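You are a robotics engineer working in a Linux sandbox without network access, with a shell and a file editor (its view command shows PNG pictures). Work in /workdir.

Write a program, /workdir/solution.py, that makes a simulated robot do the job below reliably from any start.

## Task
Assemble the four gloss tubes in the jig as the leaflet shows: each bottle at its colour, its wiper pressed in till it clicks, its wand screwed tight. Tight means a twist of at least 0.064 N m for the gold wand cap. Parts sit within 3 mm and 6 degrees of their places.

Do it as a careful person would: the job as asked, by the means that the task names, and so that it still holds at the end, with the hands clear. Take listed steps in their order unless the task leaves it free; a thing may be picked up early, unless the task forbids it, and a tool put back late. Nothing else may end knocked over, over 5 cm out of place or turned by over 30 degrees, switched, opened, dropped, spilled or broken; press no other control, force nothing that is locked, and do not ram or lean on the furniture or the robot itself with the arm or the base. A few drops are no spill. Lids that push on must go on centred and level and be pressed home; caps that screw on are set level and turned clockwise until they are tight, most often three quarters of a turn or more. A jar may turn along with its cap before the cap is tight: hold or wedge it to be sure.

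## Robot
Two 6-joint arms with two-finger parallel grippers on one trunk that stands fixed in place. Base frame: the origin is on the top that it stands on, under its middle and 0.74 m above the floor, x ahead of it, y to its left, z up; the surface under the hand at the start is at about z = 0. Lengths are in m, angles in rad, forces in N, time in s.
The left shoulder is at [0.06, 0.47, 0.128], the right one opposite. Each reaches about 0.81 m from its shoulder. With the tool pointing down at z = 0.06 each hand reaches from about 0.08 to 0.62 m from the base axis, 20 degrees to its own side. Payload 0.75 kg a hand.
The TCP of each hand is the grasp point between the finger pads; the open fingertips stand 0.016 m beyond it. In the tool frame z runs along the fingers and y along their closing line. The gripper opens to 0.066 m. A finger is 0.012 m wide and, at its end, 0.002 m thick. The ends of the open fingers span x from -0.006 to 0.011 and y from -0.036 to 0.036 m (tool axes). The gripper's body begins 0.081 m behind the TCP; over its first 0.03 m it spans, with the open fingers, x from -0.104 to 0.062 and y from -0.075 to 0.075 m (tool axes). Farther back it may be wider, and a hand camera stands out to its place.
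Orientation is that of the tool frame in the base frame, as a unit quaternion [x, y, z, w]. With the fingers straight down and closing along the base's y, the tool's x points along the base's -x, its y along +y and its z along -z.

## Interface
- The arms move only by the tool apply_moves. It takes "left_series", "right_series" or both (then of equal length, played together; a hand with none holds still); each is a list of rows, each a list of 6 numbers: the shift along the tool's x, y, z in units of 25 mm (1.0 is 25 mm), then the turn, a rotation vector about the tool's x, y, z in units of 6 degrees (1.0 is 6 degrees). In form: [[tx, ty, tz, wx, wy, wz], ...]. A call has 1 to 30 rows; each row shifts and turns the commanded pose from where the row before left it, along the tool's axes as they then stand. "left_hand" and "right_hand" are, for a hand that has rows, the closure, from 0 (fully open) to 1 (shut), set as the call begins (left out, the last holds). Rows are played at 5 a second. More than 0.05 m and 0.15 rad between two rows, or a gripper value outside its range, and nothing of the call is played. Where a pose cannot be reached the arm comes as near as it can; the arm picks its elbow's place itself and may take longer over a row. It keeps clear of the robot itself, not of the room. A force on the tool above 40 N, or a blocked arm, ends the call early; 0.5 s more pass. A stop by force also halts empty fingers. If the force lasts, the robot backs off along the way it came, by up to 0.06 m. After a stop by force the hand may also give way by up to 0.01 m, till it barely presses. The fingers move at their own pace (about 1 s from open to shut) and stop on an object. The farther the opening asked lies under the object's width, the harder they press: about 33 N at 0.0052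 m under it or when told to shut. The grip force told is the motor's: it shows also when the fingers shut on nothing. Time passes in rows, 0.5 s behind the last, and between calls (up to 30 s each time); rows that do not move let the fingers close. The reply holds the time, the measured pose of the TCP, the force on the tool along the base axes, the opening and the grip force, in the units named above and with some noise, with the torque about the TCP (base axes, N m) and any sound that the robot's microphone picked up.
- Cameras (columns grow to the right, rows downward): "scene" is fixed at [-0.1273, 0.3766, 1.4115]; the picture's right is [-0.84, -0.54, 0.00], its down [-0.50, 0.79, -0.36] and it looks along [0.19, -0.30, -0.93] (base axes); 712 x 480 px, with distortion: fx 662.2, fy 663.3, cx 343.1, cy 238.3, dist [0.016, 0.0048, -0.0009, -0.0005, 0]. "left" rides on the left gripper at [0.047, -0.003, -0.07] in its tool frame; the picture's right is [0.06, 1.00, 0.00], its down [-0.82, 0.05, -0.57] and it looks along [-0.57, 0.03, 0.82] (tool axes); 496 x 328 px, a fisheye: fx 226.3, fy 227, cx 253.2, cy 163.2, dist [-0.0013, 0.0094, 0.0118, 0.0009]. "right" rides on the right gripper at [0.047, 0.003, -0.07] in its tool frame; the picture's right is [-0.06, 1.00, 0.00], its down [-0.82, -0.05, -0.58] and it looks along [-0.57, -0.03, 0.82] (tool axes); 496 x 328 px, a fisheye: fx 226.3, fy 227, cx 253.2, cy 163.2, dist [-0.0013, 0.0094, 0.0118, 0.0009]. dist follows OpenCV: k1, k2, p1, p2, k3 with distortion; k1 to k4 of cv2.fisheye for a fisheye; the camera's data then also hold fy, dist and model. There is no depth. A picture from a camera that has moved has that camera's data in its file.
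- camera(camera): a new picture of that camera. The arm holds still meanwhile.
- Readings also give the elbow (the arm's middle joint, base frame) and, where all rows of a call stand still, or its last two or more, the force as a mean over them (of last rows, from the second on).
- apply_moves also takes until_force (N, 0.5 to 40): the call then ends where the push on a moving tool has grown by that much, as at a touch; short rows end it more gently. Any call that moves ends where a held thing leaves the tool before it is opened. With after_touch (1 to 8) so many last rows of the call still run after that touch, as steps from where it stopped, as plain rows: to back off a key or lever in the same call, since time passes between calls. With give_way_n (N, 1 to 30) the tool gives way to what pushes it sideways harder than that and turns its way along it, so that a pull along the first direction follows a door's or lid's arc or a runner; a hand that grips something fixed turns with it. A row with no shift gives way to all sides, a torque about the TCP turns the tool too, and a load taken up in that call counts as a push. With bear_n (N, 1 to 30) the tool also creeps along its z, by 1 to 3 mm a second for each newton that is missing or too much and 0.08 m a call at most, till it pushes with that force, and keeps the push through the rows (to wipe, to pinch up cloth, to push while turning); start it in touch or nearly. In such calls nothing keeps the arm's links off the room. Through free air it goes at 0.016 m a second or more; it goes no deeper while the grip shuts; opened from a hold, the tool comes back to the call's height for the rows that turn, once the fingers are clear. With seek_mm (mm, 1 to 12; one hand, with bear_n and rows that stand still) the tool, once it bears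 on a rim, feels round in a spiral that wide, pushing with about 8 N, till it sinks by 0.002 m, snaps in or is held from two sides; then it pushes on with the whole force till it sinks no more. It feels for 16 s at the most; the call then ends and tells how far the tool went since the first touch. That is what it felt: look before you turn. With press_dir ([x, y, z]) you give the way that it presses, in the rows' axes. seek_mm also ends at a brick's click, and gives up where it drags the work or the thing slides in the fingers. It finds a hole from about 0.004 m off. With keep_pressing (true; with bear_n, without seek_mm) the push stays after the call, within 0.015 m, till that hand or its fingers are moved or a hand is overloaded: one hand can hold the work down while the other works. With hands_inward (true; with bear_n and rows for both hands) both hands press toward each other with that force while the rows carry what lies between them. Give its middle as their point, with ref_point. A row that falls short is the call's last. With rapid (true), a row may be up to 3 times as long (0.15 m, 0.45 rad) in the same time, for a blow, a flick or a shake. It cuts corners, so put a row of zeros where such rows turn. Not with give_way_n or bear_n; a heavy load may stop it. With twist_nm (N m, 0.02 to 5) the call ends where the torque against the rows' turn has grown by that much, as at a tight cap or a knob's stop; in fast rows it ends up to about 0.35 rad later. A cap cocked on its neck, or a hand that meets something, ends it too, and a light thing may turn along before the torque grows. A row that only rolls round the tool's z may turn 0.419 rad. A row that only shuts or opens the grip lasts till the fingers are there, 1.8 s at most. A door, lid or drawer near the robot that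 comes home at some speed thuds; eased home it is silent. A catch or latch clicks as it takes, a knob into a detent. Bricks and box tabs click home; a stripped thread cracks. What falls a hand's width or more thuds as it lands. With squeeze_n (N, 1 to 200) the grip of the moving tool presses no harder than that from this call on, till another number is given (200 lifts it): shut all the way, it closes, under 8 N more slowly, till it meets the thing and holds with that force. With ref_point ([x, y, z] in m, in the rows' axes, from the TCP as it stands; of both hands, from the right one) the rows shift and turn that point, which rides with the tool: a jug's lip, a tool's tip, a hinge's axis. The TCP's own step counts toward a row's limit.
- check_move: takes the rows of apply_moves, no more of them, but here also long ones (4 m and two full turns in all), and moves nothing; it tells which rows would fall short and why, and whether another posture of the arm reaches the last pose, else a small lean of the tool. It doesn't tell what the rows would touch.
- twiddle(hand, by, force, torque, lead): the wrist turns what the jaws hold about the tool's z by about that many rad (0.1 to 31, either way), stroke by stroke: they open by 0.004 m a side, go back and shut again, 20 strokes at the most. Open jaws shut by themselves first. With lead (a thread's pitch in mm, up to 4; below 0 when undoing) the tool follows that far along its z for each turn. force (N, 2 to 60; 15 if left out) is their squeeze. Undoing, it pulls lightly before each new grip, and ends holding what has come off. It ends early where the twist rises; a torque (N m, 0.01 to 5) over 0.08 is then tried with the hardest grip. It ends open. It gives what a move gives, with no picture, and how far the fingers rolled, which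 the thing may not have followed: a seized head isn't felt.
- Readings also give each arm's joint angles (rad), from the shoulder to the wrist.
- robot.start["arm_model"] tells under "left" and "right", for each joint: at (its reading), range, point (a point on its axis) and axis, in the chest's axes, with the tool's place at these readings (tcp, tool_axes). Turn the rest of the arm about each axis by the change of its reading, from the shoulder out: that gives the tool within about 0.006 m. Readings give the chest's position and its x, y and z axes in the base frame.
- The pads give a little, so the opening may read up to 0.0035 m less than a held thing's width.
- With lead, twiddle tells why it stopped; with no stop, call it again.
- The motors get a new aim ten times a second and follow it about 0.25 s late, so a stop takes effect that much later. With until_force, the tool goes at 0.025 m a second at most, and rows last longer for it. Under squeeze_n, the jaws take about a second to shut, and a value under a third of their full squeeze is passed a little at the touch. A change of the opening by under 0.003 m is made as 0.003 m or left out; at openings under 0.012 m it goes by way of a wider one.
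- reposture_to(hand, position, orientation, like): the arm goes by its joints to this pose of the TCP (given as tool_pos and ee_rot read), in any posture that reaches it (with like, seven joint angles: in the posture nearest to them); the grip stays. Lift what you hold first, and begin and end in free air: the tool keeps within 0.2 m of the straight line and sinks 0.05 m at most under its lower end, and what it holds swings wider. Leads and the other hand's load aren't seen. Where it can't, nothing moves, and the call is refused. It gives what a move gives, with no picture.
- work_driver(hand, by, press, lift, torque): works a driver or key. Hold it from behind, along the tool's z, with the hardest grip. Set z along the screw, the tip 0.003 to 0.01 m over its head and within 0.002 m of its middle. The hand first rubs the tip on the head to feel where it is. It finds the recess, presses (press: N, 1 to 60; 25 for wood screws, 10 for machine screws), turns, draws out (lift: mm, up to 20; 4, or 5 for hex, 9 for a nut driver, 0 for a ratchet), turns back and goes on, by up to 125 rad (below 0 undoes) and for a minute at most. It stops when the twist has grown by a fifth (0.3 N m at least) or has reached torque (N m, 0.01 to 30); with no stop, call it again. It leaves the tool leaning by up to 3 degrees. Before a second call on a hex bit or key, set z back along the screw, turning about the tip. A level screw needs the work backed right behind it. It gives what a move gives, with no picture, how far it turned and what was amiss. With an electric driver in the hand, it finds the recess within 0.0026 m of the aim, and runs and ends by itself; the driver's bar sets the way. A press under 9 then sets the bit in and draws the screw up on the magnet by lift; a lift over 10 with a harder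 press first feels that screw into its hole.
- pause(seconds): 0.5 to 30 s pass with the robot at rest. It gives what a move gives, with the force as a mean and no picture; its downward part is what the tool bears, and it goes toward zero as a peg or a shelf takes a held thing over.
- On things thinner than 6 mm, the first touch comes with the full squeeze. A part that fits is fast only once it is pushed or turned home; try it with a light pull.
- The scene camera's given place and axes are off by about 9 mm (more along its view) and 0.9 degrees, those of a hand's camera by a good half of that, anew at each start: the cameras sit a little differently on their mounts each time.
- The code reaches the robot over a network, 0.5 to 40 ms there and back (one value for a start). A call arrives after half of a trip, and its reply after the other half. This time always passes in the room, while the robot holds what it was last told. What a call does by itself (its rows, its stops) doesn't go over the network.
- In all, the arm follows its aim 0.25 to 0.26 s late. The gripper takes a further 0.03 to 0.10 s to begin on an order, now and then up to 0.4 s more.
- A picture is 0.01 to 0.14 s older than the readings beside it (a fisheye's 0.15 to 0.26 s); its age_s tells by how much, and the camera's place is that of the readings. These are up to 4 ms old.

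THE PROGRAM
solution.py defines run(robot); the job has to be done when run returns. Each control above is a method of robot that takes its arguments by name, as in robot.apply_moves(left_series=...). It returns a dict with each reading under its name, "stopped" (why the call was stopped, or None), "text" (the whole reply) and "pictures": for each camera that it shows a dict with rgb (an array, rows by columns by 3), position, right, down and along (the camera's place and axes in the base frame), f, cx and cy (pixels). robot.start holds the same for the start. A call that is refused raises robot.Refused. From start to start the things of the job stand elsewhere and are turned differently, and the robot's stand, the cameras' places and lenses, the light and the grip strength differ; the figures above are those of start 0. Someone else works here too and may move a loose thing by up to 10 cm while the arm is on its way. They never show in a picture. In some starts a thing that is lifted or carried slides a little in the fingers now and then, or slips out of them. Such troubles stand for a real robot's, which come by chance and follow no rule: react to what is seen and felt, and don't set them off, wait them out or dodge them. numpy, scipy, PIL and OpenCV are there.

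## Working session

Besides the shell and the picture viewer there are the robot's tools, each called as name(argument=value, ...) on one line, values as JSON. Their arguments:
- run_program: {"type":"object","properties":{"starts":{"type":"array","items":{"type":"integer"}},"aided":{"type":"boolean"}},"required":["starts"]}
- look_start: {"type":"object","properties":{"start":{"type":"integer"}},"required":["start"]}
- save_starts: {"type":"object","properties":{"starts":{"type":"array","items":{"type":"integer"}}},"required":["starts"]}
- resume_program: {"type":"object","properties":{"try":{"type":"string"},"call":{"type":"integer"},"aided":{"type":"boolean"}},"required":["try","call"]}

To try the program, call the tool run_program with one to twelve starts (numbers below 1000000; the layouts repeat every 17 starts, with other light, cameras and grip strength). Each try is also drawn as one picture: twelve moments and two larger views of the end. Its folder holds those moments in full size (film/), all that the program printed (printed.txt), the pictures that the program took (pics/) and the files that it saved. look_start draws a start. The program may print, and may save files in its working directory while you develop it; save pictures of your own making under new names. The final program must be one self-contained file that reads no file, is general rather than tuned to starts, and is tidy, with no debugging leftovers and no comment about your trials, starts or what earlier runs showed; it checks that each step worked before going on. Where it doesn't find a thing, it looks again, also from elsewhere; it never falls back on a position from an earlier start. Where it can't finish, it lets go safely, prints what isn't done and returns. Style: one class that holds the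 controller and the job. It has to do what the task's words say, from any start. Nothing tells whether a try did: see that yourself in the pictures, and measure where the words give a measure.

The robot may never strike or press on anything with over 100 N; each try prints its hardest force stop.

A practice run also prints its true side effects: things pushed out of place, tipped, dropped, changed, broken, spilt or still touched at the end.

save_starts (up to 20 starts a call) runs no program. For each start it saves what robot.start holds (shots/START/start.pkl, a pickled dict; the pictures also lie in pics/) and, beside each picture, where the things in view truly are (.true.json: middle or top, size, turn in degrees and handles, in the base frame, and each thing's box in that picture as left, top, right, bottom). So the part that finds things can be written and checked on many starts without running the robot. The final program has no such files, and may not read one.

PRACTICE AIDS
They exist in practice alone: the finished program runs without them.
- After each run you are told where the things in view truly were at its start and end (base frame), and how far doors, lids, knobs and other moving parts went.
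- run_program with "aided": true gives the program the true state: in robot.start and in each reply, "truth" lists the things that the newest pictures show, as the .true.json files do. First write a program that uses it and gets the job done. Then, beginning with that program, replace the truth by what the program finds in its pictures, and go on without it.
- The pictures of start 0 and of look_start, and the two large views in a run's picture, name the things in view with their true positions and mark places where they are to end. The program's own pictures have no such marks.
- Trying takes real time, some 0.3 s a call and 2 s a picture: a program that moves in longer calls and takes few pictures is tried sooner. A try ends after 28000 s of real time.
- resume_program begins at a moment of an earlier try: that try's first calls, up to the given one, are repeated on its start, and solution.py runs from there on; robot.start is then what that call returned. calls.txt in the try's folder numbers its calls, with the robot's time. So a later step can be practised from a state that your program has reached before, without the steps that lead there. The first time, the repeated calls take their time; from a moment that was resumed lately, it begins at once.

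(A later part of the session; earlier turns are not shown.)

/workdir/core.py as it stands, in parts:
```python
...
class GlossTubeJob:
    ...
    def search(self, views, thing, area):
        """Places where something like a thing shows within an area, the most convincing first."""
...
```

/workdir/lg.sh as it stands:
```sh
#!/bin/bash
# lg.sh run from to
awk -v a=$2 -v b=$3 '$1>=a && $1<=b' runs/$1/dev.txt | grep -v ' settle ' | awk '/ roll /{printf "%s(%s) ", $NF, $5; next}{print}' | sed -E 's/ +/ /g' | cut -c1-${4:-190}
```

```bash
cd /workdir && cat > b7.py <<'EOF'
import glob,re,numpy as np
rows=[]
for d in sorted(sum((glob.glob('runs/%s_start*'%r) for r in ('016','018','020','023')),[])):
    L=open(d+'/dev.txt').read().split('\n'); cur=None; kind=None; take=''; 
    for l in L:
        p=l.split()
        if len(p)<4: continue
        if p[3]=='take': take=' '.join(p[-7:])
        if p[3]=='see_in_hand': kind=p[5]; inh=l[l.find('|'):]
        if p[3]=='see_tube': tube=l[l.find('err'):l.find('tilt')]
        if p[3]=='lower' and kind=='wiper': cur=dict(run=d[5:],call=p[0],pushes=[],take=take,inh=inh,tube=tube,snap=False)
        if cur and p[3]=='push':
            v=re.findall(r'\[([^\]]*)\]',l); cur['pushes'].append([np.array(x.split(),float) for x in v])
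        if cur and 'snap' in l: cur['snap']=True
        if cur and p[3]=='see_wiper':
            cur['tilt']=re.search(r'tilt (\d+)/(\d+)',l).groups(); rows.append(cur); cur=None
        if cur and p[3]=='advance': cur['tilt']=('-','-'); rows.append(cur); cur=None
h=np.array([-r['pushes'][-1][0][2] for r in rows])
print(len(rows),np.histogram(h,np.arange(-3,10))[0])
for r in sorted(rows,key=lambda r:r['pushes'][-1][0][2])[:45]:
    print(r['run'][:3]+r['run'][9:],r['call'],len(r['pushes']),r['pushes'][-1][0],r['pushes'][-1][1],r['tilt'],r['snap'],r['take'][:40],r['inh'][2:40],r['tube'])
print('cocked:')
for r in rows:
    if r['tilt'][1] not in '-' and int(r['tilt'][1])>8: print(r['run'],r['call'],r['pushes'],r['tilt'])
EOF
OMP_NUM_THREADS=1 python3 b7.py | sed -E 's/ +/ /g' | cut -c1-210
```

```text
168 [ 0 0 1 3 10 35 51 49 12 5 2 0]
01635 578 10 [-0.4 2.5 -7.7] [-2.1 2.5 8.2] ('1', '0') False left a50 h12 o25 lean30 side0 c3.6 err [-1.5 1.5 0.6] tilt 0/6 w13.7 err [-0.7 1.1 -0.4] 
02393 336 2 [ 1.1 -1.8 -7.6] [ 7.5 10.3 3.6] ('48', '46') False right a50 h12 o32 lean30 side0 c2.7 err [-5.9 1.4 -0.1] tilt 0/2 w14.1 err [-5.3 -0.3 -0.4] 
02079 327 2 [-0.4 -1.2 -6.7] [2.5 8.3 1.6] ('1', '0') False right a15 h12 o32 lean15 side0 c1.0 err [2.7 1.7 0. ] tilt 1/0 w14.7 err [3.3 0.8 0.4] 
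01642 346 3 [-0.7 -2.5 -6.5] [ 2.6 0.6 12. ] ('1', '0') False right a50 h12 o25 lean30 side0 c2.8 err [-5.8 0.7 -0. ] tilt 0/3 w14.1 err [-5.4 -0.8 -1. ] 
01635 305 4 [-2.4 -2.3 -6.3] [ 1.6 6.4 14.5] ('28', '37') False right a15 h12 o32 lean15 side0 c0.9 err [-0.4 3.6 -0.4] tilt 1/1 w14.4 err [-0.6 3.2 -0.2] 
01867 367 2 [-0.7 -2.3 -6.3] [-1. -2.8 6.5] ('37', '47') False right a30 h12 o32 lean30 side0 c2.0 err [ 2. -0. 0.1] tilt 1/2 w14.6 err [ 1.5 -0.3 -0.5] 
02072 355 3 [-1.2 -2.1 -6.2] [-2.2 -3.5 9.3] ('0', '0') False right a30 h12 o32 lean30 side0 c2.0 err [-3.1 4.2 -0.1] tilt 0/0 w14.5 err [-3.4 3.3 -0.2] 
01643 312 2 [-1.1 -1.6 -5.9] [-0.4 4.4 15.9] ('1', '0') False right a15 h12 o32 lean15 side-0 c1.3 err [3.7 1.6 0.5] tilt 1/1 w14.0 err [ 2.9 1.2 -0.9] 
02388 348 2 [ 0.5 2. -5.8] [ 1.7 4.6 14.8] ('0', '0') False left a30 h12 o32 lean30 side0 c1.6 err [ 2.2 -1.3 -1.1] tilt 1/1 w14.1 err [ 2.2 -1.6 -0.3] 
01866 363 2 [ 0.6 -1.6 -5.7] [3.5 7.5 3.9] ('0', '0') False right a30 h12 o25 lean30 side0 c1.7 err [ 5.7 -1.6 -0.4] tilt 1/1 w14.8 err [ 5.6 -1.9 -0.2] 
02392 446 2 [ 1.3 -0.8 -5.7] [-4.5 -7.2 4.8] ('47', '58') False right a0 h12 o32 lean0 side0 c0.7 err [ 5. -0.2 0.1] tilt 0/0 w14.7 err [ 5.1 -0.6 -0.1] 
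01634 422 2 [-1.3 -1.6 -5.6] [-0.7 0.9 5.5] ('0', '0') False right a50 h12 o25 lean30 side0 c2.5 err [ 6.1 -0.4 0.1] tilt 1/4 w14.1 err [ 4.6 -1.6 -0.6] 
01860 278 2 [-0.5 -1.7 -5.6] [-1.1 -0.3 14.2] ('1', '0') False right a15 h12 o25 lean15 side0 c0.8 err [3.1 0.3 1. ] tilt 0/1 w14.7 err [ 2.8 0.9 -0.6] 
01634 314 2 [-2. -0.9 -5.5] [-0.6 4.1 12.4] ('0', '0') False right a30 h12 o25 lean30 side0 c2.7 err [5.4 0. 0.4] tilt 0/0 w13.8 err [ 4. -0.5 -0.1] 
02072 319 2 [-0.2 -1.1 -5.4] [1.3 0.8 7.5] ('0', '0') False right a30 h12 o32 lean30 side0 c1.4 err [-2. 3.8 -0.8] tilt 1/1 w14.0 err [-2.5 3.8 -0.6] 
01861 422 2 [-0.6 -1.1 -5.1] [ 1.7 5.4 12.8] ('0', '0') False right a15 h12 o32 lean15 side0 c1.1 err [4.8 1. 0.4] tilt 0/1 w13.9 err [ 5.2 1.7 -0.8] 
01866 290 2 [-0.1 -1.1 -5.1] [ 0.4 -0.2 7.6] ('0', '0') False right a0 h12 o32 lean0 side0 c0.5 err [ 4.3 -1.6 -0.4] tilt 0/0 w14.4 err [ 4.5 -1.7 -0.6] 
01867 289 2 [-1.3 -1.3 -5. ] [-1.2 4.2 14.8] ('1', '0') False right a15 h12 o32 lean15 side0 c1.0 err [ 2.2 -0.7 -0.7] tilt 0/1 w14.9 err [ 2.6 -0.4 -1. ] 
02083 355 2 [-0. -2. -5.] [4.7 8.1 2.8] ('0', '0') False right a30 h12 o25 lean30 side0 c1.7 err [ 5.7 -2.2 -0.2] tilt 0/0 w14.8 err [ 6. -1.7 -0.9] 
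01860 346 2 [-1.4 -0.2 -4.8] [-0.8 0.7 5. ] ('0', '0') False right a30 h12 o32 lean30 side-0 c1.6 err [ 3.8 0.8 -0.4] tilt 0/1 w14.1 err [3.2 0.4 0.1] 
01868 338 2 [ 0.3 -2. -4.8] [4.5 5.3 9.6] ('1', '0') False right a50 h12 o32 lean30 side0 c2.8 err [4.8 0.1 1.1] tilt 0/5 w13.6 err [ 4.6 -1. -0.4] 
02073 463 2 [-0.3 -0.7 -4.8] [ 3.5 11.2 5.5] ('1', '0') False right a15 h12 o25 lean15 side0 c4.8 err [-8.3 1.3 -0.4] tilt 0/0 w14.0 err [-7.7 1.3 -0.8] 
02075 408 2 [ 0.6 -0.9 -4.8] [ 6.2 10.5 2.9] ('1', '0') False right a30 h12 o32 lean30 side0 c1.7 err [6.5 0.5 0.5] tilt 0/1 w14.1 err [ 5.9 -0.4 0.4] 
02081 279 2 [-0.3 -1.6 -4.8] [-0.5 -1. 16.6] ('0', '0') False right a0 h12 o32 lean0 side0 c0.5 err [-0.1 -0.5 -0.1] tilt 1/1 w14.3 err [-0.5 -0.1 -0.5] 
02386 321 2 [ 0.2 -2. -4.8] [2.5 0.5 6.9] ('0', '0') False right a30 h12 o32 lean30 side0 c1.3 err [-1.3 3.7 -1.6] tilt 1/1 w14.4 err [-1.3 2.8 -0.2] 
02392 592 2 [-0.4 -2. -4.8] [ 3.6 4.2 13.9] ('0', '0') False right a30 h12 o32 lean30 side0 c1.8 err [5.2 0.2 0.3] tilt 1/1 w14.0 err [ 5.3 -0.9 0.8] 
01868 248 2 [-0.9 -1.2 -4.7] [ 2.4 2.3 13.4] ('0', '0') False right a0 h12 o32 lean0 side0 c0.5 err [4.5 0.1 0.2] tilt 0/0 w14.0 err [ 3. -0.3 -0.9] 
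02084 378 2 [-0.9 -0.3 -4.7] [0.7 0.4 3.6] ('0', '0') False right a30 h12 o25 lean30 side0 c2.4 err [ 1.6 0.6 -1. ] tilt 0/1 w14.4 err [ 1. -0.5 -0.6] 
01864 370 2 [-0.9 -0.1 -4.6] [-1.6 -4.8 7.3] ('0', '0') False right a15 h12 o32 lean15 side0 c1.1 err [-1.7 -0.1 -0.3] tilt 0/0 w14.6 err [-1.5 0.4 -0.4] 
02389 385 2 [-1. -0.3 -4.6] [4.1 7.7 0.9] ('1', '0') False right a30 h12 o32 lean30 side0 c2.1 err [-2.2 4.2 -0.3] tilt 0/1 w14.8 err [-2.7 3.5 -0.3] 
02391 296 2 [-0.6 -0.8 -4.6] [ 0.1 -1. 6.4] ('1', '0') False right a30 h12 o25 lean30 side0 c1.2 err [ 2.2 1.7 -1.5] tilt 1/1 w14.1 err [ 2.7 1.1 -0.1] 
01639 235 2 [-1. -1.6 -4.5] [ 0.1 3.3 16.1] ('0', '0') False right a0 h12 o32 lean0 side0 c0.5 err [-5.5 2.7 0.1] tilt 0/0 w14.1 err [-5.2 1.4 -0.4] 
01861 460 2 [-0.5 -1.8 -4.5] [-0.1 1.2 11. ] ('0', '0') False right a30 h12 o32 lean30 side-0 c1.5 err [5.1 0.5 0.4] tilt 1/1 w14.6 err [ 4.8 0.9 -0.4] 
01864 295 2 [-0.1 -1.4 -4.5] [ 1.3 1.1 14.8] ('1', '0') False right a0 h12 o32 lean0 side0 c0.6 err [-1.2 0.8 -0.7] tilt 0/1 w13.9 err [-0.7 -0.3 -0.9] 
02385 367 2 [ 0.4 -1.6 -4.5] [-2.1 -4.1 4.5] ('0', '0') False right a30 h12 o32 lean30 side0 c2.9 err [ 5.9 -0.7 -0.5] tilt 0/1 w14.7 err [ 5.5 -0.5 0.5] 
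02391 335 2 [-1.5 -1.6 -4.5] [0.3 0. 5.8] ('1', '0') False right a30 h12 o25 lean30 side0 c2.2 err [ 2.6 0.8 -2. ] tilt 0/1 w14.4 err [ 2.4 0.6 -0.6] 
01636 310 2 [ 0.7 -1.6 -4.4] [2.2 1.9 6.7] ('0', '0') False right a30 h12 o32 lean30 side0 c1.3 err [2.6 1.1 0.1] tilt 0/1 w14.8 err [ 2.1 1.3 -0.1] 
01641 350 2 [-1. -1. -4.4] [0.9 2.2 7.9] ('0', '0') False right a30 h12 o32 lean30 side0 c1.7 err [5.3 0.1 0.6] tilt 1/1 w14.1 err [5.3 0.4 0.4] 
01642 256 2 [-0.4 -1.1 -4.4] [-0.1 2.9 14.4] ('1', '0') False right a0 h12 o25 lean0 side0 c0.6 err [-5.1 0. 0.2] tilt 0/1 w14.1 err [-4.9 -0.5 -0.8] 
01643 344 2 [-0.8 -2.3 -4.4] [ 0.2 -2.7 7.9] ('0', '0') False right a30 h12 o25 lean30 side0 c1.3 err [4.2 1.5 0.3] tilt 1/1 w14.8 err [ 3.2 1.1 -0.1] 
01861 392 2 [-0.2 -1.2 -4.4] [ 1.9 6.3 16.6] ('1', '0') False right a0 h12 o32 lean0 side0 c0.8 err [ 5.1 1. -0.5] tilt 0/0 w13.9 err [ 5.6 0.5 -0.7] 
01865 332 2 [-0.9 -1.8 -4.4] [1.6 4.1 8.5] ('1', '0') False right a30 h12 o32 lean30 side0 c1.8 err [-5.1 -1.3 -1.5] tilt 0/1 w14.3 err [-5.2 -1.2 -0.5] 
02073 257 2 [-0.3 -1.4 -4.4] [ 0. 2.3 14.5] ('1', '0') False right a0 h12 o32 lean0 side0 c0.5 err [-5.5 1.8 0. ] tilt 0/0 w14.3 err [-5.2 1.1 -0.6] 
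02077 335 2 [-0.8 -1.6 -4.4] [-0.5 3.7 3.1] ('1', '0') False right a15 h12 o32 lean15 side0 c1.1 err [4.3 1.2 0.1] tilt 0/1 w14.6 err [ 3.7 0.9 -0.1] 
02385 328 2 [-0.2 -1.7 -4.4] [1.4 1.4 5.8] ('0', '0') False right a30 h12 o32 lean50 side0 c2.2 err [4.8 0.5 2. ] tilt 0/2 w14.3 err [ 4.8 -0.4 -0.1] 
cocked:
016_start35 305 [[array([ 2.1, -1.3, -4.1]), array([2.5, 8. , 1.6])], [array([-1.2, -0.9, -4. ]), array([ 3.8, 10.2, 4.6])], [array([-0.1, -2.2, -2.9]), array([1.3, 4. , 8.3])], [array([-2.4, -2.3, -6.3]), arra
016_start35 355 [[array([ 0.6, -0.4, 0.4]), array([ 1.1, -0.6, 3.6])], [array([-1.1, 1.1, -3.7]), array([ 0.1, -3.3, 8.3])]] ('21', '13')
018_start67 367 [[array([ 0.9, -0.1, -2.5]), array([ 1.4, 7. , -1.5])], [array([-0.7, -2.3, -6.3]), array([-1. , -2.8, 6.5])]] ('37', '47')
020_start73 287 [[array([ 0.8, -0.8, -0.1]), array([0.5, 1.9, 2.7])], [array([-0.1, -0.9, -2.7]), array([ 2.5, 1.7, 10.5])]] ('49', '51')
023_start92 446 [[array([ 1.2, -0.7, -0.8]), array([-0.8, -1.1, 7.3])], [array([ 1.3, -0.8, -5.7]), array([-4.5, -7.2, 4.8])]] ('47', '58')
023_start93 336 [[array([ 0.9, -1.5, -2.8]), array([ 7.6, 11.1, 2.1])], [array([ 1.1, -1.8, -7.6]), array([ 7.5, 10.3, 3.6])]] ('48', '46')
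```

```bash
cd /workdir && ./lg.sh 023_start94 505 620 170 | head -70
```

```text
 505 710 217 see_in_hand True wand slid [ 0.6 0. -4.1] [-0.1 5.7 -0.7] | err [3.3 0.3 2.1] tilt 6/1 w20.8 sh 0.67/98 last 0.62/100 n64
 505 710 220 see_tube orange err [ 3.3 -0. 0.3] tilt 0/0 yaw -0.1 sh 0.72/252 last 0.60/121 n11
 508 716 221 see_in_hand True wand slid [ 0.6 0. -4.1] [-0.1 5.7 -0.7] | err [ 2.5 -0.2 2.2] tilt 0/5 w20.8 sh 0.52/110 last 0.36/36 n63
 508 716 223 see_tube orange err [ 3. -0.1 -0.8] tilt 0/0 yaw -0.3 sh 0.68/162 last 0.57/111 n11
 508 716 223 lower left
 512 723 223 push True [-0.2 0.3 0.8] F [ 1.4 -1.1 3.2]
 513 724 223 push True [-0.3 0.4 -0. ] F [ 0.5 -1.2 2.3]
 514 725 223 push True [-0.4 0.5 0.1] F [ 0.9 -0.4 2. ]
 515 726 224 push True [-0.4 0.5 0.6] F [ 1. -0.9 1.7]
 516 727 224 push True [-0.6 0.6 -0.4] F [ 1.3 -2. 3.4]
 517 728 224 push True [-0.7 2.8 -9.5] F [ 0.2 4. 13.2]
 525 735 224 push True [-1.2 0.3 -0.3] F [ 1.2 -0.7 2.1]
 526 736 224 push True [-0.5 -0.4 0.2] F [ 0.8 -0.8 1.7]
 527 737 224 push True [-0.6 -0.4 0.2] F [ 1.4 -2.2 2.6]
 528 738 224 push True [-0.9 0. -0. ] F [1.7 0.1 1.8]
 529 740 224 push True [-1.1 0.4 -0.4] F [ 1.8 -0.2 2.8]
 530 740 224 push True [-1.3 1.6 -9. ] F [-0.2 6.8 13.5]
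 534 744 224 push True [-1.9 -0.3 0.6] F [ 1.9 -0.7 2.9]
 535 745 224 push True [-1.4 -0.1 -1.1] F [-0.2 1.7 6.1]
 536 746 224 push True [ -0.2 3. -12.8] F [ 0.8 -1.2 13.8]
 541 750 224 push True [-0.2 -0.2 -0.1] F [ 0.7 -1.4 2.5]
 542 751 224 push True [-0.7 -0.5 0.5] F [ 0.8 -0.6 1.8]
 543 752 224 push True [-3.3 0.1 -1.3] F [ 2.2 -1.7 3.7]
 544 754 224 push True [-4. 1. -2.3] F [ 3.6 -0.6 4.2]
 545 755 224 push True [-5.3 1.6 -3.9] F [ 6. -2.3 4.7]
 549 758 224 push True [ 0.5 0.1 -0.5] F [ 2. -1.7 2.7]
 550 759 224 push True [ 0.7 -0.1 -0.5] F [ 0.8 -0.8 3.3]
 551 760 224 push True [ 0.5 0.3 -0.4] F [ 1.3 -0.4 1.3]
 552 762 224 push True [ 0.7 0.6 -2.4] F [1.3 0.3 4. ]
 553 763 224 push True [ 1. -0.1 -4.3] F [0.1 5.3 8.6]
 559 768 224 push True [ 0.9 -0.4 -0.8] F [ 1. -0.3 2.3]
 560 769 224 push True [ 1.1 -0.5 -0.1] F [ 2.2 -0.3 2.2]
 561 770 224 push True [ 0.4 0.2 -1.1] F [ 1.6 -0.9 2.9]
 562 771 224 push True [ 0.4 0.3 -1.1] F [ 1.7 -1.2 2.4]
 563 772 224 push True [-1. 1.4 -4.1] F [1.9 0.6 6. ]
 570 778 224 push True [-1. 0.1 -0.2] F [ 0.7 -0.4 3.2]
 571 779 224 push True [-0.4 0.3 -0.2] F [ 1.5 -0.8 2.5]
 572 780 224 push True [ 0.2 0.4 -0.8] F [ 0.8 -0.9 2.8]
 573 781 224 push True [-0.2 0.5 -0.2] F [ 1.3 -0.4 2.8]
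 574 782 224 push True [-0.5 1.1 -4.1] F [1.7 2.1 7. ]
 575 784 224 !! advance the wand doesn't go in shares 
 575 784 224 recover
 576 785 224 advance orange
 576 785 224 put_down left
 579 798 232 see_in_hand True wand slid [-0.1 0.1 -1.6] [ 0. -24.5 -0.6] | err [ 3.8 -2.1 -0.1] tilt 120/126 w20.7 sh 0.72/122 last 0.72/122 n64
 586 808 232 push True [-1. 1.2 -4.6] F [-2. -1.4 18.3]
 588 810 232 fingers 38 -> 37.4 
 601 828 235 take_stock missing [] hints [] sh 0.77/606 last 0.50/540 n10
 601 828 235 fetch wand
 601 828 242 take wand@[421. 386. 11.] left a61 h16 o29 lean29 side0 c3.5
 604 844 243 see_again wand True err [ 3.4 -2.1 0.2] tilt 89/88 sh 0.85/128 last 0.81/128 n9
 609 848 244 see_again wand True err [ 3.2 -2.2 0.7] tilt 89/88 sh 0.89/142 last 0.89/142 n9
 613 852 244 push True [-1.1 1.5 -1.4] F [0.6 0.3 2.5]
 616 854 244 fingers 0 -> 20.8 
```

```bash
cd /workdir && ./lg.sh 023_start86 325 365 170 | head -22; echo ------; ./lg.sh 023_start90 332 375 170 | head -24; echo -----; ./lg.sh 023_start90 636 680 170 | head -24
```

```text
 327 418 125 push True [ 0.7 -0.4 -0.3] F [-1.3 -3.6 3.2]
 328 419 125 push True [ 0.2 -2. -4.8] F [2.5 0.5 6.9]
 330 421 125 fingers 32 -> 31.7 
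 333 423 126 see_tube red err [-1.1 2.9 0.5] tilt 0/0 yaw 0.6 sh 0.74/567 last 0.72/104 n11
 333 423 127 see_wiper sh 0.91 err [-1.1 3.1 0.2] tilt 0/0 sh 0.91/48 last 0.33/68 n49
 333 423 127 advance pink
 333 423 127 fetch wiper
 333 423 129 take wiper@[ 200. -236. 6.] right a30 h12 o32 lean30 side0 c2.7
 336 434 130 see_again wiper True err [0.6 2.2 0.3] tilt 0/0 sh 0.91/48 last 0.91/48 n9
 339 438 130 see_again wiper False err [ 24.6 -81.8 0.3] tilt 0/0 sh 0.00/48 last 0.00/48 n9
 339 438 130 !! take the wiper is not where it was shares 
 339 438 130 !! fetch the wiper is not where it was shares 
 339 438 130 !! advance the wiper is not where it was shares 
 339 438 130 recover
 340 440 130 advance pink
 352 452 134 take_stock missing [] hints [] sh 0.87/226 last 0.13/183 n86
 352 452 134 fetch wiper
 352 452 136 take wiper@[ 174. -152. 6.] left a30 h12 o25 lean30 side0 c2.0
 356 464 136 see_again wiper True err [1.6 0.9 0.3] tilt 0/0 sh 0.91/48 last 0.91/48 n9
 360 468 137 see_again wiper True err [1.7 0.9 0.1] tilt 0/0 sh 0.74/48 last 0.70/48 n9
------
 333 426 133 fingers 32 -> 31.9 
 336 428 134 see_tube red err [-7.2 1.8 -0.4] tilt 0/0 yaw 1.0 sh 0.74/296 last 0.69/86 n11
 336 428 135 see_wiper sh 0.89 err [-7.2 1.7 -0.6] tilt 0/0 sh 0.89/51 last 0.30/75 n49
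 336 428 135 advance pink
 336 428 135 fetch wiper
 336 428 137 take wiper@[ 103. -231. 6.] right a15 h12 o32 lean15 side0 c3.5
 339 437 138 see_again wiper True err [-2.1 0.3 0.3] tilt 0/0 sh 0.91/48 last 0.91/48 n9
 339 437 138 see_again wand True err [-4.6 0.3 -0.1] tilt 90/90 sh 0.79/111 last 0.79/111 n1
 342 441 138 see_again wiper True err [-1.9 0.3 -0. ] tilt 0/0 sh 0.72/49 last 0.70/49 n9
 345 443 138 push True [-0.6 -1.1 -0.9] F [-0.7 0.7 1.7]
 348 446 138 fingers 0 -> 30.0 
 349 447 138 fingers 32 -> 31.9 
 349 447 138 !! take the wiper is not between the fingers shares 
 349 447 138 !! fetch the wiper is not between the fingers shares 
 349 447 138 !! advance the wiper is not between the fingers shares 
 349 447 138 recover
 350 449 138 advance pink
 362 461 145 take_stock missing [] hints [] sh 0.86/246 last 0.13/158 n200
 362 461 145 fetch wiper
 362 461 148 take wiper@[ 103. -231. 6.] right a15 h12 o32 lean15 side0 c4.4
 365 476 148 see_again wiper True err [-1.9 -0.1 0.2] tilt 0/0 sh 0.90/46 last 0.90/46 n9
 365 476 148 see_again wand True err [-4.1 -0.7 -0.3] tilt 89/90 sh 0.78/143 last 0.78/143 n1
 366 478 149 fingers 25 -> 25.5 
 369 480 149 see_again wiper True err [-2. -0.3 0.3] tilt 0/0 sh 0.80/50 last 0.78/50 n9
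-----
 636 879 278 fingers 29 -> 28.6 
 637 880 278 fetch wand
 637 880 283 take wand@[320. -72. 11.] left a61 h16 o29 lean29 side-0 c2.4
 641 894 284 see_again wand True err [-4.9 2.3 -0.7] tilt 90/90 sh 0.86/128 last 0.02/122 n9
 646 900 285 see_again wand False err [-36.9 -54.7 -0.7] tilt 90/90 sh 0.00/141 last 0.00/142 n9
 646 900 285 !! take the wand is not where it was shares 
 646 900 285 !! fetch the wand is not where it was shares 
 646 900 285 !! advance the wand is not where it was shares 
 646 900 285 recover
 647 902 285 advance pink
 660 920 290 take_stock missing [] hints [] sh 0.85/497 last 0.08/180 n9
 660 920 290 fetch wand
 660 920 295 take wand@[347. -14. 11.] left a70 h16 o38 lean25 side15 c4.3
 664 935 295 see_again wand True err [-5.3 3.9 -0.5] tilt 90/90 sh 0.88/147 last 0.88/147 n9
 665 938 297 fingers 29 -> 28.6 
 668 941 298 see_again wand True err [-5.6 3.8 -0.2] tilt 90/90 sh 0.94/140 last 0.92/140 n9
 671 944 298 push True [ 1. 0.7 -0.4] F [-1.5 1.4 7.8]
 673 946 298 fingers 0 -> 20.7 
 677 953 301 see_in_hand True wand slid [0.8 0. 0.1] [ 0. -0.1 0.3] | err [-7.7 2.3 -1. ] tilt 0/1 w20.7 sh 0.93/106 last 0.92/109 n64
 680 957 303 see_in_hand True wand slid [0.8 0.1 0.1] [-0. -0.1 0.2] | err [-8.1 2.4 -1.1] tilt 0/0 w20.7 sh 0.93/106 last 0.91/109 n64
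 680 957 305 see_tube pink err [-8.3 2.4 -0.6] tilt 0/0 yaw 0.8 sh 0.72/215 last 0.58/115 n11
```

```bash
cd /workdir && cat src/10_geom.py; sed -n 1,187p src/20_world.py
```

```text
# ---------------------------------------------------------------- geometry (all of it takes batches)

def unit(v):
    return v / (norm(v, axis=-1, keepdims=True) + 1e-12)


def turn(axis, angle):
    """Rotation about a coordinate axis."""
    angle = np.asarray(angle, float)
    i, j = (axis + 1) % 3, (axis + 2) % 3
    R = np.zeros(angle.shape + (3, 3))
    R[..., axis, axis] = 1
    R[..., i, i] = R[..., j, j] = np.cos(angle)
    R[..., j, i], R[..., i, j] = np.sin(angle), -np.sin(angle)
    return R


def rot(vector):
    return Rotation.from_rotvec(vector).as_matrix()


def rotvec(R):
    return Rotation.from_matrix(R).as_rotvec()


def pose(position=(0, 0, 0), R=np.eye(3)):
    position = np.asarray(position, float)
    T = np.zeros(np.broadcast_shapes(position.shape[:-1], R.shape[:-2]) + (4, 4))
    T[..., :3, :3], T[..., :3, 3], T[..., 3, 3] = R, position, 1
    return T


def place(T, points):
    """Points given in the frame T, in the frame that T is given in."""
    return np.asarray(points, float) @ np.swapaxes(T[..., :3, :3], -1, -2) + T[..., None, :3, 3]


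def spot(T, point):
    return place(T, [point])[..., 0, :]


def raised(T, height):
    return pose(T[..., :3, 3] + np.multiply.outer(height, UP), T[..., :3, :3])


def levelled(T):
    """A pose as it would be flat on the mat."""
    return pose(T[:3, 3] * [1, 1, 0], turn(Z, np.arctan2(T[1, 0], T[0, 0])))


def between(A, B, step=10 * MM):
    """Poses on the straight way from A (left out) to B."""
    shift, twist = B[:3, 3] - A[:3, 3], rotvec(A[:3, :3].T @ B[:3, :3])
    count = int(max(norm(shift) / step, norm(twist) / 0.1)) + 1
    share = np.arange(1, count + 1)[:, None] / count
    return pose(A[:3, 3] + share * shift, A[:3, :3] @ rot(share * twist))


def grid(*axes):
    return np.array(list(itertools.product(*axes)), float)


def yaws(step, end=360, begin=0):
    return pose(R=turn(Z, np.arange(begin, end, step) * DEG))


def leeway(*amounts):
    """Three shifts in mm and three turns in degrees."""
    return np.array(amounts) * MM_DEG


def root(matrix):
    values, vectors = np.linalg.eigh(matrix)
    return (vectors * np.sqrt(np.maximum(values, 0))).T


# ---------------------------------------------------------------- the arms

SIDE = {"left": 1, "right": -1}
OTHER = {"left": "right", "right": "left"}
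SHOULDER = {hand: np.array([0.06, 0.47 * side, 0.128]) for hand, side in SIDE.items()}
UPPER_ARM, FOREARM, HAND, ELBOW_BEND = np.hypot(0.3, 0.06), 0.3, 0.2, np.arctan2(0.06, 0.3)
FLANGE_TO_TOOL = turn(Y, np.pi / 2)
TOOL_DOWN = turn(Y, np.pi)
JOINT_LOW = np.array([-2.8, -1.6, 0.5, -2.85, 0.35, -2.97])  # off the stops and the singular postures
JOINT_HIGH = np.array([2.8, 1.1, 2.85, 2.85, 2.08, 2.97])
FULL_OPENING = 66 * MM
PAD = np.array([3.5, 0, 16]) * MM  # the middle of the fingertips' ends, in the tool frame
CAMERA_MOUNT = {"left": pose([0.0475, -0.0029, -0.0703], rot([-0.48971, -0.46059, 1.45974])),
                "right": pose([0.0475, 0.0029, -0.0703], rot([-0.46884, -0.4975, 1.57463]))}
# A finger's cross sections in mm: z, the range of x, the range of y beyond half the opening.
FINGER = np.array([[16, -1.5, 8.4, 0, 2], [9, -4, 10, 0.7, 5], [0, -7.5, 11.5, 1.6, 8.6], [-12, -12, 14, 2.8, 13.7],
                   [-26, -17, 19, 4.2, 19.5], [-42, -23, 24, 5.8, 26], [-62, -25, 25, 3, 32]])
# The rest of the hand as balls in mm: x, y, z, radius.
HAND_BALLS = np.array([[0, y, -90, 27] for y in (-52, -26, 0, 26, 52)]
                      + [[50, 0, -78, 17], [35, 0, -102, 24], [-45, 0, -110, 26], [0, 0, -128, 42],
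                         [0, 0, -165, 40], [0, 0, -200, 40], [-80, 0, -102, 32]]) * MM


def skeleton(hand, q):
    """Tool pose, elbow and wrist at the joint angles q."""
    side, q = -SIDE[hand], np.asarray(q, float)
    waist = turn(Z, side * q[..., 0])
    forearm = waist @ turn(Y, q[..., 1] + q[..., 2] - np.pi / 2)
    elbow = SHOULDER[hand] + UPPER_ARM * (waist @ turn(Y, q[..., 1] + ELBOW_BEND - np.pi / 2))[..., 0]
    wrist = elbow + FOREARM * forearm[..., 0]
    R = forearm @ turn(X, side * q[..., 3]) @ turn(Y, q[..., 4]) @ turn(X, side * q[..., 5]) @ FLANGE_TO_TOOL
    return pose(wrist + HAND * R[..., 2], R), elbow, wrist


def forward(hand, q):
    return skeleton(hand, q)[0]


def inverse(hand, T):
    """Joint angles for a tool pose; out of reach they show a straight elbow."""
    side = -SIDE[hand]
    x, y, z = np.moveaxis(T[..., :3, 3] - HAND * T[..., :3, 2] - SHOULDER[hand], -1, 0)
    cosine = (x * x + y * y + z * z - UPPER_ARM ** 2 - FOREARM ** 2) / (2 * UPPER_ARM * FOREARM)
    bend, waist = np.arccos(np.clip(cosine, -1, 1)), np.arctan2(y, x)
    shoulder = (np.pi / 2 - ELBOW_BEND - np.arctan2(z, np.hypot(x, y))
                - np.arctan2(FOREARM * np.sin(bend), UPPER_ARM + FOREARM * np.cos(bend)))
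    elbow = bend + ELBOW_BEND
    forearm = turn(Z, waist) @ turn(Y, shoulder + elbow - np.pi / 2)
    W = np.swapaxes(forearm, -1, -2) @ T[..., :3, :3] @ FLANGE_TO_TOOL.T
    return np.stack([side * waist, shoulder, elbow, side * np.arctan2(W[..., 1, 0], -W[..., 2, 0]),
                     np.arccos(np.clip(W[..., 0, 0], -1, 1)), side * np.arctan2(W[..., 0, 1], W[..., 0, 2])], -1)


def joint_room(q):
    return np.minimum(q - JOINT_LOW, JOINT_HIGH - q).min(-1)


def finger_corners(opening):
    """The corners of both fingers' cross sections in the tool frame, by finger and section."""
    one = np.array([grid(s[1:3], s[3:5], s[:1]) for s in FINGER]) * MM + [0, opening / 2, 0]
    return np.array([one * [1, -1, 1], one])


def finger_points(opening):
    """Points all over both fingers."""
    corners = finger_corners(opening)
    rings = np.concatenate([corners, (corners[:, :, :2] + corners[:, :, 2:]) / 2], 2)
    return np.concatenate([rings, (rings[:, 1:] + rings[:, :-1]) / 2], 1).reshape(-1, 3)


def arm_balls(hand, q, balls):
    """Centres and radii of balls that cover the hand and the arm, after those given in the tool frame."""
    T, elbow, wrist = skeleton(hand, q)
    balls = np.vstack([balls, HAND_BALLS])
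    links = [elbow + share * (wrist - elbow) for share in np.linspace(0, 0.85, 7)]
    links += [elbow + share * (SHOULDER[hand] - elbow) for share in (0.15, 0.3, 0.45)]
    centres = np.concatenate([place(T, balls[:, :3]), np.stack(links, -2)], -2)
    return centres, np.r_[balls[:, 3], np.full(len(links), 35 * MM)]


def self_clearance(hand, q):
    """Room between the forearm and the block that stands out from the back of the hand."""
    T, elbow, wrist = skeleton(hand, q)
    block, along = spot(T, HAND_BALLS[-1, :3]) - wrist, unit(elbow - wrist)
    nearest = along * np.maximum(np.sum(block * along, -1, keepdims=True), 0)
    return norm(block - nearest, axis=-1) - 55 * MM


def shoulder_load(hand, q):
    """Rough gravity torque on the shoulder, which its friction grows with."""
    T, elbow, wrist = skeleton(hand, q)
    reach = norm((np.array([wrist, spot(T, [0, 0, -0.1])]) - SHOULDER[hand])[:, :2], axis=1)
    return 2.3 * np.sin(q[1] + ELBOW_BEND) + reach @ [4.6, 7.1]


PARKED = {hand: inverse(hand, pose([0.27, 0.36 * side, 0.24], turn(Z, -0.5 * side) @ TOOL_DOWN))
          for hand, side in SIDE.items()}


# ---------------------------------------------------------------- the things (sizes in mm)

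def solid(lower, upper, cue=None, spacing=2.0):
    """A convex piece between two rings of corners, whose outline shows in pictures as a step in one cue.

    Its `edges` are points, each with the direction of its edge and the normals of the two faces that meet there.
    """
    lower, upper = corners = np.array([lower, upper], float) * MM
    low, high = corners.min((0, 1)), corners.max((0, 1))
    after, top = np.roll(lower, -1, 0), np.tile(UP, (len(lower), 1))
    sides = unit(np.cross(after - lower, upper - lower))
    edges = []
    for rows in ((lower, after, sides, -top), (upper, np.roll(upper, -1, 0), sides, top),
                 (lower, upper, sides, np.roll(sides, 1, 0))):
        for a, b, one, two in zip(*rows):
            count = round(norm(b - a) / MM / spacing + 0.3) if cue else 0
            edges += [(a + (b - a) * (i + 0.5) / count, unit(b - a), one, two) for i in range(count)]
    normals = np.vstack([sides, -top[0], top[0]])
    return Record(cue=cue, edges=np.reshape(edges, (-1, 4, 3)), normals=normals, round=len(lower) > 4,
                  levels=np.sum(normals * np.vstack([lower, lower[0], upper[0]]), 1),
                  middle=(low + high) / 2, half=(high - low) / 2)


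def oblong(x, y, z):
    return [(x[0], y[0], z), (x[1], y[0], z), (x[1], y[1], z), (x[0], y[1], z)]


def block(x, y, z, cue=None, **options):
    return solid(oblong(x, y, z[0]), oblong(x, y, z[1]), cue, **options)


def drum(radius, z, cue=None, lower_radius=None):
    ring = 1.004 * turn(Z, np.arange(24) * 15 * DEG)[:, :, 0]
    return solid(ring * (lower_radius or radius) + z[0] * UP, ring * radius + z[1] * UP, cue)


def moved(pieces, shift):
    return [Record(cue=piece.cue, edges=piece.edges + np.outer([1, 0, 0, 0], shift), normals=piece.normals,
                   round=piece.round, levels=piece.levels + piece.normals @ shift, middle=piece.middle + shift,
                   half=piece.half)
            for piece in pieces]


def distance(points, pieces, T):
    """How far points are from a thing."""
    local, gaps = (points - T[:3, 3]) @ T[:3, :3], []
    for piece in pieces:
        if piece.round:
            x, y, z = np.moveaxis(local - piece.middle, -1, 0)
            outside = np.stack([np.hypot(x, y), np.abs(z)], -1) - piece.half[1:]
        else:
            outside = local @ piece.normals.T - piece.levels
        gaps.append(norm(np.maximum(outside, 0), axis=-1) + np.minimum(outside.max(-1), 0))
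    return np.min(gaps, 0)


def balls_around(pieces, T):
    """Balls (centre, radius) that cover a slender thing."""
    balls = np.array([[*(piece.middle + share * piece.half * UP), norm(piece.half[:1 if piece.round else 2])]
                      for piece in pieces for share in (-1, 0, 1)])
    return np.c_[place(T, balls[:, :3]), balls[:, 3]]


COLOURS = ("purple", "orange", "red", "pink")
POCKET_Y = dict(zip(COLOURS, (-87, -29, 29, 87)))
POCKETS = {colour: np.array([8, y, 10]) * MM for colour, y in POCKET_Y.items()}  # their floors, in the jig's frame
TENT = oblong((-94, 96), (-210, 210), 0), oblong((42, 48), (-210, 210), 265)
SHAPES = {
    "jig": [block((-33, 33), (-120, 120), (0, 34)),
            block((-33, 33), (-120, 120), (33.9, 34), "bright", spacing=5)]
    + [block((-28.2, -13.5), (y - 16.5, y + 16.5), (33.9, 34), colour, spacing=7) for colour, y in POCKET_Y.items()],
    "rack": [block((-57.5, 57.5), (-105, 105), (0, 8), "solid", spacing=10),
             block((27.5, 57.5), (-105, 105), (0, 68), "solid", spacing=10),
             block((27.5, 57.5), (-105, 105), (67.9, 68), "bright", spacing=10)],
    "board": [block((-60, 60), (-60, 60), (0, 16), "solid", spacing=8),
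              block((-60, 60), (-60, 60), (15.9, 16), "bright", spacing=8)],
    "leaflet": [solid(*TENT, "solid", spacing=16)],
    "wiper": [drum(6, (0, 11.3), "white"), drum(7.9, (11.3, 12.5), "white"), drum(5.25, (12.4, 12.5), "dark"),
              drum(3, (0, 0.1), "dark")],
    "wand": [drum(11, (0, 31), "gold"), drum(2.75, (-50, 0), "bright"), drum(2.75, (-56, -50), "bright", 1)],
    **{colour: [block((-11.8, 11.8), (-11.8, 11.8), (0, 62), colour, spacing=3), drum(7.9, (62, 73), colour),
                drum(6.15, (72.9, 73), "dark")] for colour in COLOURS}}
# What a search from afar goes by; of the leaflet only the front edge stands out against the mat.
TEMPLATES = {**SHAPES, "leaflet": [solid(*TENT), block((-94, -30), (-213, 213), (0, 0.1), "solid", spacing=16)],
             "wiper": [drum(6, (0, 11.3), "solid"), drum(7.9, (11.3, 12.5), "bright"), *SHAPES["wiper"][2:]]}
NAMES = {**{kind: kind for kind in SHAPES}, **{colour: colour + " bottle" for colour in COLOURS}}
FURNITURE = ("jig", "rack", "board", "leaflet")
LEVELS = {"rack": (8, 68), "board": (6, 16), "jig": (34,)}  # the heights at which things may rest on them
ARM_FOOT = [block((-105, 90), (-100, 100), (0, 25)), block((-65, 65), (-65, 65), (0, 110))]
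MAST = block((-250, 45), (-45, 45), (0, 800))
FIXTURES = [MAST, *(piece for shoulder in SHOULDER.values() for piece in moved(ARM_FOOT, shoulder * [1, 1, 0]))]
KEEP_OUT = [moved([drum(95, (-55, 65))], shoulder)[0] for shoulder in SHOULDER.values()]  # the robot stops a hand here
AREA = np.array([[-0.1, -0.58], [0.66, 0.58]])  # the corners of the part of the mat that the arms work over


def wall(x):
    return block((x, x + 300), (-900, 900), (0, 900))


UNSEEN = [block((-300, 800), (-700, 700), (0, 105)), block((400, 800), (-250, 350), (0, 200)),
          block((440, 800), (-250, 350), (0, 270)), wall(570)]  # where things may be before they have been seen


def resting(kind):
    """The ways in which a thing can rest at height 0 with its main piece over the origin, each in all its turns."""
    def stance(tilt, height, turns):
        R = turn(Y, tilt * DEG)
        return turns @ pose(height * MM * UP - R @ SHAPES[kind][0].middle * [1, 1, 0], R)

    if kind == "wiper":
        return [stance(0, 0, yaws(360)), stance(80, 5.9, yaws(20)), stance(180, 12.5, yaws(360))]
    if kind == "wand":
        return [stance(90, 11, yaws(6)), stance(0, 0, yaws(360))]
    if kind in COLOURS:
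        return [stance(0, 0, yaws(15, 90)), stance(90, 12, yaws(10))]
    return [stance(0, 0, {"board": yaws(4, 90), "leaflet": yaws(3, 60, -60)}.get(kind, yaws(4)))]


def tumbled(kind):
    """Poses all round, with a part's main piece on the origin."""
    steepest, rolls = (126, (0, 45)) if kind in COLOURS else (162, [0])
    tilts, turns, rolls = grid(range(18, steepest + 1, 36), range(0, 360, 30), rolls).T * DEG
    return pose(R=turn(Z, turns) @ turn(Y, tilts) @ turn(Z, rolls)) @ pose(-SHAPES[kind][0].middle)


def middle(kind, T):
    return spot(T, SHAPES[kind][0].middle)


def look_alikes(kind, T):
    """A pose and those that look much like it: a standing bottle's or a lying wiper's other turns."""
    turns = yaws(360)
    if kind in COLOURS and T[2, 2] > 0.7:
        turns = yaws(30, 90)
    elif kind == "wiper" and abs(T[2, 2]) < 0.4:
        turns = yaws(30)
    return pose(middle(kind, T)) @ turns @ pose(-middle(kind, T)) @ T


def supported(kind, T, stance):
    """A measured pose, put back to the height and the tilt of its stance, unless the part lies propped up."""
    if kind != "wiper" and abs(stance[2, 2]) < 0.1 and abs(T[2, 2]) > np.sin(9 * DEG):
        return T
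    heading = rotvec(T[:3, :3] @ stance[:3, :3].T)[2]
    return pose(middle(kind, T) * [1, 1, 0], turn(Z, heading)) @ pose(-middle(kind, stance) * [1, 1, 0]) @ stance


def rests_on(centre, level, furniture):
    """Whether a thing with its middle here can rest at a level: borne by the mat or furniture, and not buried."""
    def gap(height):
        return min((distance(np.r_[centre[:2], height], *thing) for thing in furniture), default=np.inf)

    return gap(centre[2]) > 2 * MM and (gap(level - 2 * MM) < 5 * MM if level else gap(4 * MM) > -3 * MM)


def pad_pieces(opening):
    """The parts of the fingers whose outline the hand's camera sees."""
    def ring(side, z, x_low, x_high, *y):
        return oblong((x_low, x_high), sorted(side * (np.array(y) + opening / 2 / MM)), z)

    sections = (((-12, -11.75, 13.95, 2.8, 13.7), (16, -1.5, 8.4, 0, 2)),
                ((-40, -22, 0, 5.6, 14), (-12, -11.75, 5, 2.8, 9)))
    return [solid(ring(side, *lower), ring(side, *upper), "dark") for lower, upper in sections for side in (1, -1)]


# ---------------------------------------------------------------- how the parts are handled

EMPTY, BOTTLE_IN, WIPER_IN, WIPER_HOME, WAND_IN, TIGHT = range(6)  # the stages of a tube
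TO_DO = ("its bottle is not in the jig", "it has no wiper", "its wiper has not clicked home", "it has no wand",
         "its wand is not screwed tight")
NECK_TOP, WIPER_TOP, CAP_TOP = 73 * MM, 12.5 * MM, 31 * MM
LEAD = 3 * MM / (2 * np.pi)  # of the cap's thread, for each radian


def parts_of(colour, stage):
    """The parts of a tube at a stage, with their heights over the pocket's floor."""
    parts = [(colour, 0), ("wiper", (63 if stage == WIPER_IN else 62) * MM),
             ("wand", (69 if stage == WAND_IN else 63) * MM)]
    return parts[:(0, 1, 2, 2, 3, 3)[stage]]


def seat_height(colour, stage):
    """How high over the pocket's floor the topmost part of a tube sits at a stage."""
    return parts_of(colour, stage)[-1][1]
```

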